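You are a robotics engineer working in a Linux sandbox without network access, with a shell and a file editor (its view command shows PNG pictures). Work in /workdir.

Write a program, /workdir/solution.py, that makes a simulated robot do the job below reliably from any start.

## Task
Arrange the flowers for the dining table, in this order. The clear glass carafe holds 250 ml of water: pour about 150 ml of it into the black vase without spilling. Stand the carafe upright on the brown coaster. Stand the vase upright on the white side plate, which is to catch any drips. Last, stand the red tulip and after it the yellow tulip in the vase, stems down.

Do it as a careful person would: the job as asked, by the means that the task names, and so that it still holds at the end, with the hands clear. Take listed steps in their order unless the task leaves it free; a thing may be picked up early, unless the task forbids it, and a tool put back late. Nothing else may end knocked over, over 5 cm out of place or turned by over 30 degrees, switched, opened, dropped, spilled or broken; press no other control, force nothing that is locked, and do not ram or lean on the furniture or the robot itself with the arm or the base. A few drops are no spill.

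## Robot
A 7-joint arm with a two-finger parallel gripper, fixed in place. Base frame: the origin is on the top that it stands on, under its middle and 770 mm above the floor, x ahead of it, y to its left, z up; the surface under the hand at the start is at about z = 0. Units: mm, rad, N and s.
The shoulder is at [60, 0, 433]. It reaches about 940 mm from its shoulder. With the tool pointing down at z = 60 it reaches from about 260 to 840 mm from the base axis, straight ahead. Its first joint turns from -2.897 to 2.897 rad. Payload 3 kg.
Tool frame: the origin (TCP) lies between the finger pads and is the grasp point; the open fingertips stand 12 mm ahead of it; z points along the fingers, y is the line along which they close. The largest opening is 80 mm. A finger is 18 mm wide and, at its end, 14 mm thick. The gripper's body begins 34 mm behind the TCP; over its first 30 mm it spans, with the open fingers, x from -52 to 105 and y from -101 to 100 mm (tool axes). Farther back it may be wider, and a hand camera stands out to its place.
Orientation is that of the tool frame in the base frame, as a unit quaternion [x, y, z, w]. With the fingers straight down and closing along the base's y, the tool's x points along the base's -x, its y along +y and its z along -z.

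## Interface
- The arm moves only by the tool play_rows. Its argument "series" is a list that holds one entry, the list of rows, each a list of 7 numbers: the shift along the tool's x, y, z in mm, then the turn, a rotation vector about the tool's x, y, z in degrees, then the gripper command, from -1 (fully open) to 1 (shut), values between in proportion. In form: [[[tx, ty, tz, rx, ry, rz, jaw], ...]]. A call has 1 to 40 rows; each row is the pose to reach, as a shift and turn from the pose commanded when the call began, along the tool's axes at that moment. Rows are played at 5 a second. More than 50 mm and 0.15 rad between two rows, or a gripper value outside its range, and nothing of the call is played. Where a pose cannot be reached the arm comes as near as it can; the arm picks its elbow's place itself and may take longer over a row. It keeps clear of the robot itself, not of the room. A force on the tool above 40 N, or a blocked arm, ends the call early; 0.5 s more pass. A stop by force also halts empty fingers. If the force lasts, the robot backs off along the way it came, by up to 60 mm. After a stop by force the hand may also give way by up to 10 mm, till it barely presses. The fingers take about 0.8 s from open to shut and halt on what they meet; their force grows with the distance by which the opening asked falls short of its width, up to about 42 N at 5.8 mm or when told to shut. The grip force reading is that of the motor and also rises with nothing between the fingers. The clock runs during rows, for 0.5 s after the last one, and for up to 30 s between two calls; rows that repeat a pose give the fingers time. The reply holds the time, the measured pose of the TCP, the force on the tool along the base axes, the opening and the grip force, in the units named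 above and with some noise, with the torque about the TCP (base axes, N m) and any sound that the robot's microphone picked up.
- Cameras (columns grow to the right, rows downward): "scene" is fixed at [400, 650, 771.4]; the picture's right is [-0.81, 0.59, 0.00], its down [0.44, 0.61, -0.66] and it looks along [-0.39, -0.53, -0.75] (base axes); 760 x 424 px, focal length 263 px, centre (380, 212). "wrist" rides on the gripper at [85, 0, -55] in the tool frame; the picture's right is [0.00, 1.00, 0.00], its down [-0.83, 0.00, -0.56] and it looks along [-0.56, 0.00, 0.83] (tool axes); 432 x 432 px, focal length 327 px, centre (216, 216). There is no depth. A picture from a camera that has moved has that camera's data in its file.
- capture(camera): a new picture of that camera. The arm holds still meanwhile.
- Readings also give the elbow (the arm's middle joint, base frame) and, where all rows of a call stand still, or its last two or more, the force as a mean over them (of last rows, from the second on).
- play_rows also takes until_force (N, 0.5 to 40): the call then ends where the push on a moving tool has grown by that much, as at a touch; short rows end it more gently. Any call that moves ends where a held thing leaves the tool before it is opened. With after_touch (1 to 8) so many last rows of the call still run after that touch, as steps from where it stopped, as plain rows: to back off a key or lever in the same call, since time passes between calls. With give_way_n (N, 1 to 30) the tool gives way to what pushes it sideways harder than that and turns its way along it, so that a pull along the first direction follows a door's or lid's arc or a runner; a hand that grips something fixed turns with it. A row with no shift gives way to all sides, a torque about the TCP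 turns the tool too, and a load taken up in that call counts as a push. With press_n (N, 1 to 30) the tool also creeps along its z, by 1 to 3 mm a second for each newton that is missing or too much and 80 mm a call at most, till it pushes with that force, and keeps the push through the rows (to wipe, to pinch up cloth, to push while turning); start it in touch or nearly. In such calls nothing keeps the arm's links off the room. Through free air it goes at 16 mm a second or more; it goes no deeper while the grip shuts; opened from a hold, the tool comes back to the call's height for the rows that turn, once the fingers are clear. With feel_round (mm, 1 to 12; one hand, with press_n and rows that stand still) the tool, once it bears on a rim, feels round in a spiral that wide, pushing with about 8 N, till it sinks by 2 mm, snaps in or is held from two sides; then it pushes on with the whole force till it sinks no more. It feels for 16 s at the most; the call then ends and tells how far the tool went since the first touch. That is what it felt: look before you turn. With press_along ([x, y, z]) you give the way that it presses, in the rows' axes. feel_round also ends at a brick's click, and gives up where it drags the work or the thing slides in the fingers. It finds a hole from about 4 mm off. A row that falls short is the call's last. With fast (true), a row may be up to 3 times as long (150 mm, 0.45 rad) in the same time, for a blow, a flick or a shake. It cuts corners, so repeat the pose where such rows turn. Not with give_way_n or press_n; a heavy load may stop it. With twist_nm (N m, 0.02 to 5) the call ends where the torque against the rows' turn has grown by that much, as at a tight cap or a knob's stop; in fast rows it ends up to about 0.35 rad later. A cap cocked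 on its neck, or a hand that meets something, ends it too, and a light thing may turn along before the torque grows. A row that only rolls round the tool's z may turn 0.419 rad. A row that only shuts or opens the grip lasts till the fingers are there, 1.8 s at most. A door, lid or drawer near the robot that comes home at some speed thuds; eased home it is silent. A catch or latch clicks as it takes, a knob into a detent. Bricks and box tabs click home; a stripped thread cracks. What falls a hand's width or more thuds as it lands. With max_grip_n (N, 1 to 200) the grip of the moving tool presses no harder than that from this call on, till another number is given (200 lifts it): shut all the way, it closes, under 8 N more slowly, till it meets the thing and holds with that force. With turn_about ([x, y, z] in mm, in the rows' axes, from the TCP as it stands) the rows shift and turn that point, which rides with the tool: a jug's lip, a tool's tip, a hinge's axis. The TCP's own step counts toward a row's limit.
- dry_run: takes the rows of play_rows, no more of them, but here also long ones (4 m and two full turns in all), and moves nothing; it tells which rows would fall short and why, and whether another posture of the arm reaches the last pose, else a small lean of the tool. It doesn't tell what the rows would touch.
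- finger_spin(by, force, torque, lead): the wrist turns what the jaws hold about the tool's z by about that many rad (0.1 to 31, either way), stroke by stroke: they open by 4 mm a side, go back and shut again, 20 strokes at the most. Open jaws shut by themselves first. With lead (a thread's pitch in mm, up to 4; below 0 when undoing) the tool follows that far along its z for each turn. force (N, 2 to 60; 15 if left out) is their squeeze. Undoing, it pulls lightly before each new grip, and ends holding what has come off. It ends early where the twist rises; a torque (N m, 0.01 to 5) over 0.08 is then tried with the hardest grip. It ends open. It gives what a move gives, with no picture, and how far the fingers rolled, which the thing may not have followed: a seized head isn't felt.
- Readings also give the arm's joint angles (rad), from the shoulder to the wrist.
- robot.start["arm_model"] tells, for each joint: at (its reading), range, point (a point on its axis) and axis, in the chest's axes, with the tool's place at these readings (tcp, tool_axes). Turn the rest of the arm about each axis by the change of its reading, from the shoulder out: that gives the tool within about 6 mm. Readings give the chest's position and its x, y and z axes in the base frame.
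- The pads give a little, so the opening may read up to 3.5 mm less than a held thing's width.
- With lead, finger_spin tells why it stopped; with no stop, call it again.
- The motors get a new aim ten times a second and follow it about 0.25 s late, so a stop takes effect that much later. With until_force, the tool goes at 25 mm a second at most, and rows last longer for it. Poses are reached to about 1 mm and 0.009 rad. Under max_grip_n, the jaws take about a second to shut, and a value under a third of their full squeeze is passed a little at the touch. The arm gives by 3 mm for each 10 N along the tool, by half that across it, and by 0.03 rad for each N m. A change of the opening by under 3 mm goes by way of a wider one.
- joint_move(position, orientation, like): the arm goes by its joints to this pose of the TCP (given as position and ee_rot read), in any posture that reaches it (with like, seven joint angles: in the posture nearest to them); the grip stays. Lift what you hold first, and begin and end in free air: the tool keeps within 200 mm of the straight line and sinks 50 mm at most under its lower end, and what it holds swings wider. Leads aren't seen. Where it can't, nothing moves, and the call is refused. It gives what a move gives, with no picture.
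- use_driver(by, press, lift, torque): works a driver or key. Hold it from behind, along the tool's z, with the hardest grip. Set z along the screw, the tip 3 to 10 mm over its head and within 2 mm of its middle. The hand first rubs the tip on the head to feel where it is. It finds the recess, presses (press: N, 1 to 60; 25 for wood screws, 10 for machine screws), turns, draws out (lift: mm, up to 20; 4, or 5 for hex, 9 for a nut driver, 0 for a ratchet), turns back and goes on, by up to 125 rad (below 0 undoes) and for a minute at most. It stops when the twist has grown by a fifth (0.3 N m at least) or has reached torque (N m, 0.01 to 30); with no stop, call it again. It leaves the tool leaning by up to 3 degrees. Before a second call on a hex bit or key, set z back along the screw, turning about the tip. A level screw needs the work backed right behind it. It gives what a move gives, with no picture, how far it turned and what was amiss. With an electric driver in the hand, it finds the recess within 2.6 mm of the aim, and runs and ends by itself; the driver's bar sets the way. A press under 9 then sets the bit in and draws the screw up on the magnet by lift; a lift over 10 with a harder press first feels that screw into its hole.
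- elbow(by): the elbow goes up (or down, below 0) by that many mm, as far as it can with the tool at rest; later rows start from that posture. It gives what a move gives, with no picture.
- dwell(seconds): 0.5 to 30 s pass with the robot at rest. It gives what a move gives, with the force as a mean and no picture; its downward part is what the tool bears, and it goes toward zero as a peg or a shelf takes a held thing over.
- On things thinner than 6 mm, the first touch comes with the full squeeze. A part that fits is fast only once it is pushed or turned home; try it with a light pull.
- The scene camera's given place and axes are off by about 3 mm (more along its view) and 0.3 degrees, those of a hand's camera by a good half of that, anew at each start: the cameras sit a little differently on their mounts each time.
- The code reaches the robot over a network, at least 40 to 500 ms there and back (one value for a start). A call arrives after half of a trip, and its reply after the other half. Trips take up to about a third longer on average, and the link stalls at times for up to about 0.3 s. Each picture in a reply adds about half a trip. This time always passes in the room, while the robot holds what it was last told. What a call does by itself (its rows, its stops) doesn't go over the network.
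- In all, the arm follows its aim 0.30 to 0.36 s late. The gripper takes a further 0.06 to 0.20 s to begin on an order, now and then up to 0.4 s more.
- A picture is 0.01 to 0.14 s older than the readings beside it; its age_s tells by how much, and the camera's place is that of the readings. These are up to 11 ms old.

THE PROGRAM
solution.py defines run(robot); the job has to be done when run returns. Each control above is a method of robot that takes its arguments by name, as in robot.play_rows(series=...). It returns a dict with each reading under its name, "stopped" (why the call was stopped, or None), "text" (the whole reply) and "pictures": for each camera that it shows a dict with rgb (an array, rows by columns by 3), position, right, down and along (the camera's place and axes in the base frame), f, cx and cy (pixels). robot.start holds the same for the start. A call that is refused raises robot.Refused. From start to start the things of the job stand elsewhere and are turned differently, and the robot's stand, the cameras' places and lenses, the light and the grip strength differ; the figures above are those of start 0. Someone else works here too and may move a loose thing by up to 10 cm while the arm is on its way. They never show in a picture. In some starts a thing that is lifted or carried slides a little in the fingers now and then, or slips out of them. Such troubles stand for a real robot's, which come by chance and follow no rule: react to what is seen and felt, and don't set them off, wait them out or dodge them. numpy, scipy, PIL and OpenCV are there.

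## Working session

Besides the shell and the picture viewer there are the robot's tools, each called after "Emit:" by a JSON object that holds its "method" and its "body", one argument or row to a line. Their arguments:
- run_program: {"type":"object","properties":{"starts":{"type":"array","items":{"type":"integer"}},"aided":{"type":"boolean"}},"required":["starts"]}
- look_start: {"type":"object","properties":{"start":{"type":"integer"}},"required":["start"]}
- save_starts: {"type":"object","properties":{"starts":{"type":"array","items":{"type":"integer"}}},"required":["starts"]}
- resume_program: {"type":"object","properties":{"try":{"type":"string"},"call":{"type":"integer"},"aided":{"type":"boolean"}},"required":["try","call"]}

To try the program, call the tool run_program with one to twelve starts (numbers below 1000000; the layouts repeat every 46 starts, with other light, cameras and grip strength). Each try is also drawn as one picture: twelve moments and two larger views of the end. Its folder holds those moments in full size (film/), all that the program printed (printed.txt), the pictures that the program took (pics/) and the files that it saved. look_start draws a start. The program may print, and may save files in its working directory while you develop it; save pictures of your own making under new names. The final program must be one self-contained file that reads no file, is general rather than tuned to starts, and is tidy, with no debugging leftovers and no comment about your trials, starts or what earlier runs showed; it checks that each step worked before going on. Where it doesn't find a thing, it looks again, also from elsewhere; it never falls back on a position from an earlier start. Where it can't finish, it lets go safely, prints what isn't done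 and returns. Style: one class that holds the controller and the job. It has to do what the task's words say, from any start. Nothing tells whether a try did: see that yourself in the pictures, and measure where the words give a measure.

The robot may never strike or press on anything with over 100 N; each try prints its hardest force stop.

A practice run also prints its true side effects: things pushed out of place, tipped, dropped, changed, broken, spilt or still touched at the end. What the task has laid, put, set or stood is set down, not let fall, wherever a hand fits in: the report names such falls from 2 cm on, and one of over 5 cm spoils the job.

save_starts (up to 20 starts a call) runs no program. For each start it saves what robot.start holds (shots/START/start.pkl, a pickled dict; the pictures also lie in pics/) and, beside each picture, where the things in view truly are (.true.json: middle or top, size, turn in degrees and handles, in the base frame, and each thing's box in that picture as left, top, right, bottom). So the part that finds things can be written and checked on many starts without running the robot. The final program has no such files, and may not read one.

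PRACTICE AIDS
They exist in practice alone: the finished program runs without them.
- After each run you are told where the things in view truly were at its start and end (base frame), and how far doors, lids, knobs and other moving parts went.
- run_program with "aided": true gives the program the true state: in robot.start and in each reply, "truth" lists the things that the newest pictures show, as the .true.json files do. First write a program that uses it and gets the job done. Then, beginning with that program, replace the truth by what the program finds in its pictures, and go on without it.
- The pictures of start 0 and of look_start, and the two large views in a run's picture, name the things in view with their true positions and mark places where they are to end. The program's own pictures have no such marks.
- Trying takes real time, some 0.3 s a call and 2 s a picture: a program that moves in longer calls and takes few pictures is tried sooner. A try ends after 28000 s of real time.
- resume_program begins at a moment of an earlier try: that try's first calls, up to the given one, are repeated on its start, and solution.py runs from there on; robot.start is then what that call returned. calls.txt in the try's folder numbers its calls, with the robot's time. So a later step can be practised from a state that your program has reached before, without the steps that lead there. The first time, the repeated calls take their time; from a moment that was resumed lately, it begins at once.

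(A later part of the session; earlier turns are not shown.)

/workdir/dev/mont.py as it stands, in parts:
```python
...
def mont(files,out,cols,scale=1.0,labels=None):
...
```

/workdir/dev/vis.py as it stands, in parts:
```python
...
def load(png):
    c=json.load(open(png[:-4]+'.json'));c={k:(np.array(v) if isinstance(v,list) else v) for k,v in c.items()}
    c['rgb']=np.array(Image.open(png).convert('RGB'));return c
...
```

```bash
cd /workdir && ls && ls dev runs && wc -l dev/*.py
```

```text
dev
pics
runs
shots
solution.py
start0
dev:
base.py
head.py
k2.py
kin.py
lib.py
m.png
m0.png
m1.png
m2.png
m3.png
mont.py
p_geom.py
p_motion.py
t_collect.py
vis.py

runs:
003_start0
004_start0
005_start0
006_start5
007_start5
008_start14
008_start4
009_start1
009_start10
009_start12
009_start14
009_start15
009_start16
009_start20
009_start24
009_start3
009_start30
009_start33
009_start6
   53 dev/base.py
    5 dev/head.py
   31 dev/k2.py
   31 dev/kin.py
  214 dev/lib.py
   14 dev/mont.py
  188 dev/p_geom.py
  167 dev/p_motion.py
   36 dev/t_collect.py
   24 dev/vis.py
  763 total
```

```bash
cd /workdir && cat dev/head.py dev/p_geom.py
```

```text
import cv2
import numpy as np
from scipy import ndimage, optimize
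from scipy.spatial.transform import Rotation

# ---------------------------------------------------------------- geometry

UP = np.array([0.0, 0.0, 1.0])
SHOULDER = np.array([60.0, 0.0, 433.0])
LINK_OFFSETS = np.array([SHOULDER, [0, 0, 0], [0, 0, 0], [82.5, 0, 316], [-82.5, 0, 384], [0, 0, 0], [-88, 0, 207]])
JOINT_RANGE = np.array([[-2.862, 2.862], [-1.728, 1.728], [-2.862, 2.862], [0.47, 3.037],
                        [-2.862, 2.862], [-0.576, 3.124], [-3.648, 2.077]])


def unit(v):
    v = np.asarray(v, float)
    return v / np.linalg.norm(v, axis=-1, keepdims=True)


def level(yaw):
    """The level unit vector that points towards yaw."""
    return np.stack([np.cos(yaw), np.sin(yaw), np.zeros_like(yaw)], -1)


def yaw_of(v):
    return np.arctan2(v[..., 1], v[..., 0])


def wrap(angle):
    return (angle + np.pi) % (2 * np.pi) - np.pi


def at(xy, z):
    return np.array([xy[0], xy[1], z], float)


def turn(axis, angle):
    """Rotation matrices about the coordinate axis with that index."""
    angle = np.asarray(angle, float)
    i, j = (axis + 1) % 3, (axis + 2) % 3
    rot = np.zeros(angle.shape + (3, 3))
    rot[..., axis, axis] = 1
    rot[..., i, i] = rot[..., j, j] = np.cos(angle)
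    rot[..., j, i] = np.sin(angle)
    rot[..., i, j] = -rot[..., j, i]
    return rot


def pose(position, rotation):
    position, rotation = np.asarray(position, float), np.asarray(rotation, float)
    out = np.zeros(np.broadcast_shapes(position.shape[:-1], rotation.shape[:-2]) + (4, 4))
    out[..., :3, :3], out[..., :3, 3], out[..., 3, 3] = rotation, position, 1
    return out


def shifted(frame, shift):
    return pose(frame[..., :3, 3] + shift, frame[..., :3, :3])


def apply(frame, points):
    return np.asarray(points, float) @ frame[:3, :3].T + frame[:3, 3]


def facing(yaw, pitch=0.0, roll=0.0):
    """Tool axes that point towards yaw and down by pitch, camera on top, then rolled about that heading."""
    return turn(2, yaw) @ turn(0, roll) @ turn(1, pitch) @ np.array([[0, 0, 1], [0, -1, 0], [1, 0, 0.0]])


def between(frames, step=25.0, step_angle=0.1):
    """Poses along the straight lines through frames, without the first."""
    out = []
    for a, b in zip(frames, frames[1:]):
        spin = Rotation.from_matrix(a[:3, :3].T @ b[:3, :3]).as_rotvec()
        shift = b[:3, 3] - a[:3, 3]
        count = max(1, int(np.ceil(max(np.linalg.norm(shift) / step, np.linalg.norm(spin) / step_angle) - 1e-6)))
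        share = np.arange(1, count + 1)[:, None] / count
        out.append(pose(a[:3, 3] + share * shift, a[:3, :3] @ Rotation.from_rotvec(share * spin).as_matrix()))
    return np.concatenate(out)


# ---------------------------------------------------------------- the arm

def link_frames(q):
    """Axes and origins of the seven links; the last is the tool."""
    q = np.asarray(q, float)
    rot, origin = np.broadcast_to(np.eye(3), q.shape[:-1] + (3, 3)), np.zeros(q.shape[:-1] + (3,))
    rots, origins = [], []
    for i in range(7):
        origin = origin + rot @ LINK_OFFSETS[i]
        rot = rot @ turn(1 if i % 2 else 2, q[..., i])
        rots.append(rot)
        origins.append(origin)
    return np.stack(rots, -3), np.stack(origins, -2)


def tool_pose(q):
    rots, origins = link_frames(q)
    return pose(origins[..., 6, :], rots[..., 6, :, :])


def joint_room(q):
    return np.minimum(q - JOINT_RANGE[:, 0], JOINT_RANGE[:, 1] - q).min(-1)


def postures(frame, step=0.03):
    """All sets of joint angles that put the tool at frame, in closed form for a sweep of the last joint."""
    upper, fore = LINK_OFFSETS[3], LINK_OFFSETS[4]
    q7 = np.arange(*JOINT_RANGE[6], step)
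    rot6 = frame[:3, :3] @ turn(2, -q7)
    wrist = frame[:3, 3] - rot6 @ LINK_OFFSETS[6] - SHOULDER
    dot, cross = upper @ fore, upper[0] * fore[2] - upper[2] * fore[0]
    cos4 = ((wrist ** 2).sum(-1) - upper @ upper - fore @ fore) / (2 * np.hypot(dot, cross))
    q4 = np.arctan2(cross, dot) + np.arccos(np.clip(cos4, -1, 1))
    in4, in6 = turn(1, -q4) @ upper + fore, np.einsum("nji,nj->ni", rot6, wrist)
    sin5 = -in6[:, 1] / in4[:, 0]
    real = (abs(cos4) < 1) & (abs(sin5) < 1)
    q4, q7, rot6, in4, in6, sin5 = (x[real] for x in (q4, q7, rot6, in4, in6, sin5))
    found = []
    for q5 in (np.arcsin(sin5), wrap(np.pi - np.arcsin(sin5))):
        q6 = wrap(np.arctan2(in4[:, 0] * np.cos(q5), in4[:, 2]) - np.arctan2(in6[:, 0], in6[:, 2]) - 1) + 1
        rot3 = rot6 @ turn(1, -q6) @ turn(2, -q5) @ turn(1, -q4)
        for s in (1, -1):
            found.append(np.stack([np.arctan2(s * rot3[:, 1, 2], s * rot3[:, 0, 2]),
                                   s * np.arccos(np.clip(rot3[:, 2, 2], -1, 1)),
                                   np.arctan2(s * rot3[:, 2, 1], -s * rot3[:, 2, 0]), q4, q5, q6, q7], 1))
    found = np.concatenate(found)
    return found[joint_room(found) > 0]


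def step_towards(q, frames):
    """One least-motion step of the joints towards the tool poses, as the controller takes it; also the miss."""
    rots, origins = link_frames(q)
    axes = np.stack([rots[:, i, :, 1 if i % 2 else 2] for i in range(7)], 1)
    jac = np.concatenate([np.cross(axes, origins[:, 6:] - origins) / 300, axes], 2)
    spin = 0.5 * np.cross(rots[:, 6], frames[:, :3, :3], axis=1).sum(2)
    miss = np.concatenate([(frames[:, :3, 3] - origins[:, 6]) / 300, spin], 1)
    push = np.linalg.solve(jac.transpose(0, 2, 1) @ jac + 3e-4 * np.eye(6), miss[..., None])
    return q + np.clip((jac @ push)[..., 0], -0.4, 0.4), np.linalg.norm(miss, axis=1)


# The arm as balls: link, centre in that link's frame, radius.
ARM_BALLS = np.array(
    [(0, 0, -70, 0, 62), (0, 0, 0, -70, 62), (0, 0, 0, -140, 62),
     (1, 0, 70, 0, 62), (1, 0, 0, 0, 62), (1, 0, 15, 100, 60), (1, 0, 0, 175, 58),
     (2, 0, 0, 240, 58), (2, 45, 25, 280, 58), (2, 82, 55, 316, 58),
     (3, 0, -55, 0, 58), (3, -42, -25, 50, 58), (3, -82, 0, 100, 58),
     (4, 0, 0, -225, 56), (4, 0, 45, -180, 46), (4, 0, 82, -130, 34), (4, 0, 88, -75, 38), (4, 0, 78, 0, 54),
     (5, 0, 5, 0, 54), (5, -45, 0, -5, 48), (5, -88, 0, -35, 50), (5, -88, 0, 15, 50),
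     (6, 0, 0, -140, 50), (6, 0, -55, -125, 34), (6, 0, 55, -125, 34), (6, 0, 0, -90, 36), (6, 50, 0, -82, 22)]
    + [(6, 0, y, z, 27) for y in (-78, -40, 40, 78) for z in (-60, -92)]
    + [(6, 0, 0, -60, 27), (6, 85, 0, -57, 26)], float)
FINGER_BALLS = np.array([(0, -50, -12, 22), (0, 50, -12, 22), (0, 0, -8, 20)], float)
# The robot's own stand: its plate (lowest and highest corner) and posts (x, y, radius, bottom, top).
STAND_PLATE = np.array([[-198.0, -131, 0], [150, 219, 101]])
STAND_POSTS = [(20, 0, 112, 100, 175), (45, 0, 85, 175, 250), (-165, 178, 30, 100, 1400)]
CAMERA_PLACE = np.array([85.0, 0, -55])
CAMERA_AXES = np.array([[0, -0.826, -0.564], [1, 0, 0], [0, -0.564, 0.826]])


def ball_centres(q, load=()):
    """Links, centres and radii of the balls of the arm, and of a load given as balls in the tool's frame."""
    balls = np.vstack([ARM_BALLS] + [np.r_[6, ball] for ball in load])
    link = balls[:, 0].astype(int)
    rots, origins = link_frames(q)
    centres = np.empty(np.shape(q)[:-1] + (len(balls), 3))
    for i in range(7):
        centres[..., link == i, :] = balls[link == i, 1:4] @ rots[..., i, :, :].swapaxes(-1, -2) + origins[..., i, None, :]
    return link, centres, balls[:, 4]


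def gap_to_posts(centres, radii, posts):
    """For each posture, the least gap between its balls and upright cylinders."""
    gap = np.full(len(centres), np.inf)
    for x, y, radius, bottom, top in posts:
        across = np.maximum(np.sqrt((centres[..., 0] - x) ** 2 + (centres[..., 1] - y) ** 2) - radius, 0)
        above = np.maximum(np.maximum(centres[..., 2] - top, bottom - centres[..., 2]), 0)
        gap = np.minimum(gap, (np.sqrt(across ** 2 + above ** 2) - radii).min(1))
    return gap


def gap_between(centres, radii, these, those):
    a, b = centres[:, these], centres[:, those]
    square = (a ** 2).sum(2)[:, :, None] + (b ** 2).sum(2)[:, None] - 2 * a @ b.transpose(0, 2, 1)
    return (np.sqrt(np.maximum(square, 0)) - radii[these, None] - radii[those]).min((1, 2))


def spread_out(q, merit, count, apart=0.5):
    """Indices of the best postures that differ from each other."""
    left, chosen = np.argsort(-merit), []
    while len(left) and len(chosen) < count:
        chosen.append(left[0])
        left = left[np.linalg.norm(q[left] - q[left[0]], axis=1) > apart]
    return np.array(chosen, int)
```

```bash
cd /workdir && cat dev/p_motion.py dev/t_collect.py dev/vis.py dev/mont.py
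```

```text
    # ------------------------------------------------------------ the robot's controls

    @property
    def joints(self):
        return np.array(self.reading["joint angles"], float)

    @property
    def tool(self):
        return pose(self.reading["position"], Rotation.from_quat(self.reading["ee_rot"]).as_matrix())

    def call(self, control, **arguments):
        """Use a control that gives readings; returns why it stopped early, if it did."""
        try:
            self.reading = getattr(self.robot, control)(**arguments)
        except self.robot.Refused as refusal:
            raise RuntimeError(f"{control} was refused: {refusal}") from refusal
        if self.held and self.reading["gripper_width"] < self.held["width"] / 2:
            name, self.held = self.held["name"], None
            raise RuntimeError(f"the {name} slipped out of the fingers")
        return self.reading["stopped"]

    def play(self, frames, step=28.0, step_angle=0.1, touch=None):
        """Lead the tool through poses with soft starts and stops; True if a touch of that force ended it."""
        frames = np.concatenate([self.tool[None], between([self.tool, *frames], step / 8, step_angle / 8)])
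        shifts = np.linalg.norm(np.diff(frames[:, :3, 3], axis=0), axis=1)
        turns = Rotation.from_matrix(frames[:-1, :3, :3].transpose(0, 2, 1) @ frames[1:, :3, :3]).magnitude()
        progress = np.r_[0, np.cumsum(np.maximum(shifts / step, turns / step_angle) + 1e-9)]
        ends = np.linspace(0, progress[-1], int(progress[-1] // 36) + 2)
        for begin, end in zip(ends, ends[1:]):
            count = int(np.ceil(end - begin)) + (0 if touch else 2)
            speed = np.minimum(np.minimum(np.arange(count), np.arange(count)[::-1]) + 1, 1 if touch else 3)
            marks = begin + (end - begin) * np.cumsum(speed) / speed.sum()
            steps = np.linalg.inv(self.tool) @ frames[np.minimum(np.searchsorted(progress, marks - 1e-6), len(frames) - 1)]
            rows = np.c_[steps[:, :3, 3], Rotation.from_matrix(steps[:, :3, :3]).as_rotvec(degrees=True),
                         np.full(count, self.jaw)]
            stopped = self.call("play_rows", series=[rows.tolist()], **({"until_force": touch} if touch else {}))
            if stopped and touch and "as much as was asked" in stopped:
                return True
            if stopped:
                raise RuntimeError(f"a move was cut short: {stopped}")
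        return False

    def settle(self, frame):
        """Take out what is left of the error after a longer move."""
        for _ in range(2):
            miss = np.linalg.inv(self.tool) @ frame
            if np.linalg.norm(miss[:3, 3]) > 1.2 or Rotation.from_matrix(miss[:3, :3]).magnitude() > 0.015:
                self.play([frame], step=15)

    def set_opening(self, width, rows=2):
        self.jaw = 1 - width / 40
        self.call("play_rows", series=[[[0, 0, 0, 0, 0, 0, self.jaw]] * rows])

    def weigh(self, seconds):
        self.call("dwell", seconds=seconds)
        return -self.reading["mean force"][2]

    # ------------------------------------------------------------ planning

    def obstacles(self, ignore):
        posts = list(self.clutter)
        for name, place in self.places.items():
            if name in POSTS and name not in ignore:
                posts += [(*place[:2], radius, place[2] + bottom, place[2] + top) for radius, bottom, top in POSTS[name]]
        for name, stem in self.standing.items():
            if name not in ignore:
                posts += [(x, y, radius, z - radius, z + radius)
                          for length, radius in STANDING_TULIP for x, y, z in [stem[0] + length * stem[1]]]
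        return posts

    def safety(self, q, load=(), ignore=()):
        """1 for a posture with ample room in its joints and round its links and load, 0 or less for one with none."""
        link, centres, radii = ball_centres(q, load)
        arm = np.arange(len(link)) < len(ARM_BALLS)
        outer, sized = centres[:, link >= 2], radii[link >= 2]
        gap = gap_to_posts(outer, sized, self.obstacles(ignore))
        gap = np.minimum(gap, (outer[..., 2] - sized + np.where(arm[link >= 2], 12, 25)).min(1))
        gap = np.minimum(gap, (self.bounds[:, 2] - (outer[..., :2] @ self.bounds[:, :2].T + sized[:, None]).max(1)).min(1))
        outside = np.maximum(np.maximum(STAND_PLATE[0] - outer, outer - STAND_PLATE[1]), 0)
        own = (np.linalg.norm(outside, axis=2) - sized + np.where(arm[link >= 2], 0, 12)).min(1)
        own = np.minimum(own, gap_to_posts(outer, sized, STAND_POSTS))
        own = np.minimum(own, gap_between(centres, radii, link >= 5, link <= 2))
        own = np.minimum(own, gap_between(centres, radii, link == 6, (link == 3) | (np.arange(len(link)) == 13)))
        return np.minimum.reduce([gap / 50, own / 40, joint_room(q) / 0.25, np.ones(len(q))])

    def follow(self, q, paths, load=(), ignore=()):
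        """Foresee the arm on each path from each posture: joints at the end, least safety, way of the joints."""
        q, paths = np.array(q), np.broadcast_to(paths, (len(q),) + paths.shape[-3:])
        safety, way = np.ones(len(q)), np.zeros(len(q))
        for i in range(paths.shape[1]):
            live = np.flatnonzero(safety >= SAFE)
            if not len(live):
                break
            before = tool_pose(q[live])
            after, _ = step_towards(q[live], paths[live, i])
            after, miss = step_towards(after, paths[live, i])
            stride = np.linalg.norm(after - q[live], axis=1)
            asked = np.linalg.norm((paths[live, i] - before)[:, :3] * [0.7, 0.7, 0.7, 1 / 300], axis=(1, 2))
            now = np.minimum(self.safety(after, load, ignore), 1.6 - stride / (asked + 0.01) / 4)
            safety[live] = np.minimum(safety[live], np.where(miss < 0.04, now, -1))
            way[live] += stride
            q[live] = after
        return q, safety, way

    def starts(self, frames, load=(), ignore=(), each=5):
        """A choice of safe postures for each pose: joints, and the index of the pose."""
        joints, owners = [np.zeros((0, 7))], [np.zeros(0, int)]
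        for i, frame in enumerate(frames):
            q = postures(frame)
            q = q[joint_room(q) >= 0.25 * SAFE]
            if len(q):
                safety = self.safety(q, load, ignore)
                q, merit = q[safety >= SAFE], (safety - self.awkwardness(q))[safety >= SAFE]
                joints.append(q[spread_out(q, merit, each)])
                owners.append(np.full(len(joints[-1]), i))
        return np.concatenate(joints), np.concatenate(owners)

    def awkwardness(self, q):
        """What speaks against a posture: a long way to it, or an elbow far to the side."""
        return 0.04 * np.linalg.norm(q - self.joints, axis=-1) + 0.03 * q[..., 2] ** 2

    def edge_safety(self, a, b, load, ignore, count=30):
        """Least safety on straight joint moves; a tight place at either end counts for less."""
        a, b = np.broadcast_arrays(np.atleast_2d(a), np.atleast_2d(b))
        share = np.linspace(0, 1, count + 1)[:, None]
        safety = self.safety((a[:, None] + share * (b - a)[:, None]).reshape(-1, 7), load, ignore).reshape(len(a), -1)
        way = np.linalg.norm(b - a, axis=1)[:, None] * share.T
        needed = np.minimum(np.minimum(safety[:, :1] + 0.4 * way, safety[:, -1:] + 0.4 * way[:, ::-1]) - 0.05, 0.75)
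        return (safety - needed).min(1)

    def route(self, start, goal, load, ignore):
        """Joint waypoints from start to goal with room to spare."""
        if self.edge_safety(start, goal, load, ignore, 60)[0] >= 0:
            return [goal]
        from_start, from_goal = np.zeros((0, 7)), np.zeros((0, 7))
        for scatter in (0.25, 0.4, 0.6, 0.8, 1.0, 0.5, 1.0):
            vias = start + self.random.uniform(0, 1, (500, 1)) * (goal - start) + self.random.normal(0, scatter, (500, 7))
            vias = vias[self.safety(vias, load, ignore) >= 0.9][:150]
            if not len(vias):
                continue
            first, last = (self.edge_safety(end, vias, load, ignore) >= 0 for end in (start, goal))
            from_start, from_goal = np.r_[from_start, vias[first]], np.r_[from_goal, vias[last]]
            routes = [[via] for via in vias[first & last]]
            if not routes and scatter > 0.3 and len(from_start) and len(from_goal):
                a, b = self.random.choice(from_start, 200), self.random.choice(from_goal, 200)
                free = self.edge_safety(a, b, load, ignore) >= 0
                routes = [list(pair) for pair in zip(a[free], b[free])]
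            for route in sorted(routes, key=lambda r: np.linalg.norm(np.diff([start, *r, goal], axis=0), axis=1).sum()):
                if self.edge_safety(np.array([start, *route]), np.array([*route, goal]), load, ignore, 90).min() >= -0.05:
                    return [*route, goal]
        raise RuntimeError("found no free way for the arm")

    def travel(self, goal, load=FINGER_BALLS, ignore=()):
        """Go to a posture by joint moves, each short enough to be nearly straight."""
        for waypoint in self.route(self.joints, goal, load, ignore):
            start = self.joints
            for count in range(int(abs(waypoint - start).max() // 1.3) + 1, 12):
                points = tool_pose(np.linspace(start, waypoint, 4 * count + 1))[:, :3, 3]
                bow = points[2::4] - (points[:-1:4] + points[4::4]) / 2
                if np.linalg.norm(bow, axis=1).max() < 70 and bow[:, 2].min() > -25:
                    break
            for q in np.linspace(start, waypoint, count + 1)[1:]:
                frame = tool_pose(q)
                stopped = self.call("joint_move", position=frame[:3, 3].tolist(), like=q.tolist(),
                                    orientation=Rotation.from_matrix(frame[:3, :3]).as_quat().tolist())
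                if stopped:
                    raise RuntimeError(f"a joint move was cut short: {stopped}")
SAFE=0.2
POSTS={"vase":[(68,0,120),(57,120,150),(47,150,199)],"carafe":[(49,0,140),(38,140,250)],"plate":[(100,0,20)]}
STANDING_TULIP=[]
class J:
    def __init__(self,robot):
        self.robot=robot;self.reading=robot.start;self.held=None;self.jaw=-1;self.places={};self.standing={};self.clutter=[]
        self.bounds=np.array([[1,0,1500.]]);self.random=np.random.default_rng(0)
#MOTION
def run(robot):
    import pickle
    j=J(robot);log=[]
    def cap(cam,tag):
        r=robot.capture(camera=cam);log.append(dict(tag=tag,cam=cam,pic=r['pictures'][cam],q=j.joints,width=j.reading['gripper_width'],truth=r['truth']))
        for t in r['truth']:
            if 'centre' in t and t['name'] in('vase','carafe','coaster'):j.places[t['name']]=at(t['centre'],0)
            if t['name']=='side plate':j.places['plate']=at(t.get('top',t.get('centre')),0)
            if t['name']=='tulip':tul[tuple(t['centre'])]=t
    tul={}
    cap('scene','start')
    s=np.sign(j.joints[0])
    for a in (1.35*s,0.45*s,-0.45*s,-1.35*s):
        j.travel(np.array([a,-0.15,0,1.45,0,2.22,0]));cap('wrist','survey')
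        if abs(a)>1:cap('scene','survey')
    targets=[(n,j.places[n]+UP*h,d) for n,h,d in(('coaster',6,380),('plate',10,430),('vase',150,300),('carafe',230,260)) if n in j.places]
    targets+=[('tulip',at(c,10)+level(np.radians(t['yaw']+90))*50,380) for c,t in list(tul.items())[:2]]
    for n,p,d in targets:
        out=yaw_of(p-SHOULDER);F=[]
        for lean in(0.1,0.35,0.6):
          for az in (0,np.pi/2,np.pi,-np.pi/2):
            for spin in (0,np.pi/2,np.pi,-np.pi/2):
                R=turn(2,out+az)@turn(1,np.pi-lean)@turn(2,spin-np.pi/2)
                F.append(pose(p-R[:,2]*d,R)@np.linalg.inv(pose(CAMERA_PLACE,CAMERA_AXES)))
        q,o=j.starts(F,FINGER_BALLS,each=2)
        k=np.argmax(j.safety(q,FINGER_BALLS)-2*j.awkwardness(q)-0.1*(o//16))
        j.travel(q[k]);cap('wrist',n)
    pickle.dump(log,open('log.pkl','wb'))
import numpy as np, json, pickle, cv2
from PIL import Image
np.set_printoptions(precision=2,suppress=True,linewidth=200)
def load(png):
    c=json.load(open(png[:-4]+'.json'));c={k:(np.array(v) if isinstance(v,list) else v) for k,v in c.items()}
    c['rgb']=np.array(Image.open(png).convert('RGB'));return c
def proj(c,P):
    d=np.asarray(P,float)-c['position'];z=d@c['along']
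    return np.stack([c['cx']+c['f']*(d@c['right'])/z,c['cy']+c['f']*(d@c['down'])/z],-1)
def ray(c,u,v):
    return c['along']+c['right']*(u-c['cx'])/c['f']+c['down']*(v-c['cy'])/c['f']
def onz(c,u,v,z):
    r=ray(c,u,v);return c['position']+r*(z-c['position'][2])/r[2]
def rectify(c,ctr,rs,zs):
    d=np.array([ctr[0],ctr[1],0])-c['position'];d[2]=0;d/=np.linalg.norm(d);s=np.array([d[1],-d[0],0])
    P=np.array([ctr[0],ctr[1],0])+rs[None,:,None]*s+zs[:,None,None]*np.array([0,0,1.])
    uv=(proj(c,P)-0.5).astype(np.float32);return cv2.remap(c['rgb'],uv[...,0],uv[...,1],cv2.INTER_CUBIC)
def gridded(im,rs,zs,step=10):
    im=im.copy();o=im.copy()
    for r in range(int(rs[0]//step+1)*step,int(rs[-1]),step):
        x=int(np.argmin(abs(rs-r)));cv2.line(o,(x,0),(x,len(zs)),(0,0,255) if r%50 else (255,0,0),1)
    for z in range(int(zs[-1]//step+1)*step,int(zs[0]),step):
        y=int(np.argmin(abs(zs-z)));cv2.line(o,(0,y),(len(rs),y),(0,0,255) if z%50 else (255,0,0),1)
    return cv2.addWeighted(im,0.8,o,0.2,0)
import sys,glob
from PIL import Image, ImageDraw
def mont(files,out,cols,scale=1.0,labels=None):
    ims=[Image.open(f).convert('RGB') if isinstance(f,str) else Image.fromarray(f) for f in files]
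    w=int(max(i.width for i in ims)*scale);h=int(max(i.height for i in ims)*scale)
    rows=(len(ims)+cols-1)//cols
    M=Image.new('RGB',(w*cols,h*rows))
    for k,i in enumerate(ims):
        j=i.resize((int(i.width*scale),int(i.height*scale)),Image.LANCZOS)
        ImageDraw.Draw(j).text((3,3),labels[k] if labels else (files[k] if isinstance(files[k],str) else str(k)),fill=(255,0,255))
        M.paste(j,((k%cols)*w,(k//cols)*h))
    M.save(out)
if __name__=='__main__':
    mont(sys.argv[4:],sys.argv[1],int(sys.argv[2]),float(sys.argv[3]))
```

```bash
cd /workdir && python3 -c "
import pickle,sys
sys.path.insert(0,'dev')
from mont import mont
L=pickle.load(open('runs/009_start1/log.pkl','rb'))
for l in L: print(l['tag'],l['cam'],[t['name'] for t in l['truth']], {k:v for k,v in l['pic'].items() if k in('f','cx','cy')})
import json
print(json.dumps(L[0]['truth'])[:2500])
mont([l['pic']['rgb'] for l in L if l['cam']=='wrist'],'dev/m.png',4,1.0,[l['tag'] for l in L if l['cam']=='wrist'])
mont([l['pic']['rgb'] for l in L if l['cam']=='scene'],'dev/m0.png',2,1.0)
"
```

```text
start scene ['carafe', 'vase', 'coaster', 'side plate', 'tulip', 'tulip'] {'f': 266.8, 'cx': 380.0, 'cy': 212.0}
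survey wrist ['carafe', 'vase', 'coaster', 'side plate', 'tulip', 'vase', 'tulip'] {'f': 326.9, 'cx': 216.0, 'cy': 216.0}
survey scene ['carafe', 'vase', 'coaster', 'side plate', 'tulip', 'vase', 'tulip'] {'f': 266.8, 'cx': 380.0, 'cy': 212.0}
survey wrist ['carafe', 'vase', 'coaster', 'side plate', 'tulip', 'tulip'] {'f': 326.9, 'cx': 216.0, 'cy': 216.0}
survey wrist ['carafe', 'vase', 'coaster', 'side plate', 'tulip', 'tulip'] {'f': 326.9, 'cx': 216.0, 'cy': 216.0}
survey wrist ['carafe', 'vase', 'coaster', 'side plate', 'tulip', 'tulip'] {'f': 326.9, 'cx': 216.0, 'cy': 216.0}
survey scene ['carafe', 'vase', 'coaster', 'side plate', 'tulip', 'tulip'] {'f': 266.8, 'cx': 380.0, 'cy': 212.0}
coaster wrist ['carafe', 'vase', 'coaster', 'side plate', 'tulip', 'tulip'] {'f': 326.9, 'cx': 216.0, 'cy': 216.0}
plate wrist ['carafe', 'vase', 'coaster', 'side plate', 'tulip', 'tulip', 'side plate', 'potted succulent'] {'f': 326.9, 'cx': 216.0, 'cy': 216.0}
vase wrist ['carafe', 'vase', 'coaster', 'side plate', 'tulip', 'vase', 'tulip', 'side plate'] {'f': 326.9, 'cx': 216.0, 'cy': 216.0}
carafe wrist ['carafe', 'vase', 'coaster', 'side plate', 'tulip', 'tulip'] {'f': 326.9, 'cx': 216.0, 'cy': 216.0}
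tulip wrist ['carafe', 'vase', 'coaster', 'side plate', 'tulip', 'tulip'] {'f': 326.9, 'cx': 216.0, 'cy': 216.0}
tulip wrist ['carafe', 'vase', 'coaster', 'side plate', 'tulip', 'tulip'] {'f': 326.9, 'cx': 216.0, 'cy': 216.0}
[{"name": "carafe", "centre": [524.0, 348.0, 125.0], "size": [98.0, 98.0, 250.0], "yaw": 5.0, "tilt": 0, "foot_top_z": [0.0, 250.0]}, {"name": "vase", "centre": [288.0, 292.0, 100.0], "size": [135.0, 131.0, 199.0], "yaw": -114.0, "tilt": 0, "foot_top_z": [0.0, 199.0]}, {"name": "coaster", "centre": [345.0, 495.0, 3.0], "size": [100.0, 100.0, 6.0], "yaw": 44.0, "tilt": 0, "foot_top_z": [0.0, 6.0]}, {"name": "side plate", "top": [47.0, 309.0, 6.0], "size": [117.0, 117.0], "yaw": -135.0}, {"name": "tulip", "centre": [531.0, 90.0, 8.0], "size": [36.0, 49.0, 362.0], "yaw": -90.0, "tilt": 88, "foot_top_z": [-24.0, 41.0]}, {"name": "tulip", "centre": [531.0, -21.0, 9.0], "size": [36.0, 48.0, 362.0], "yaw": -90.0, "tilt": 88, "foot_top_z": [-24.0, 41.0]}]
```

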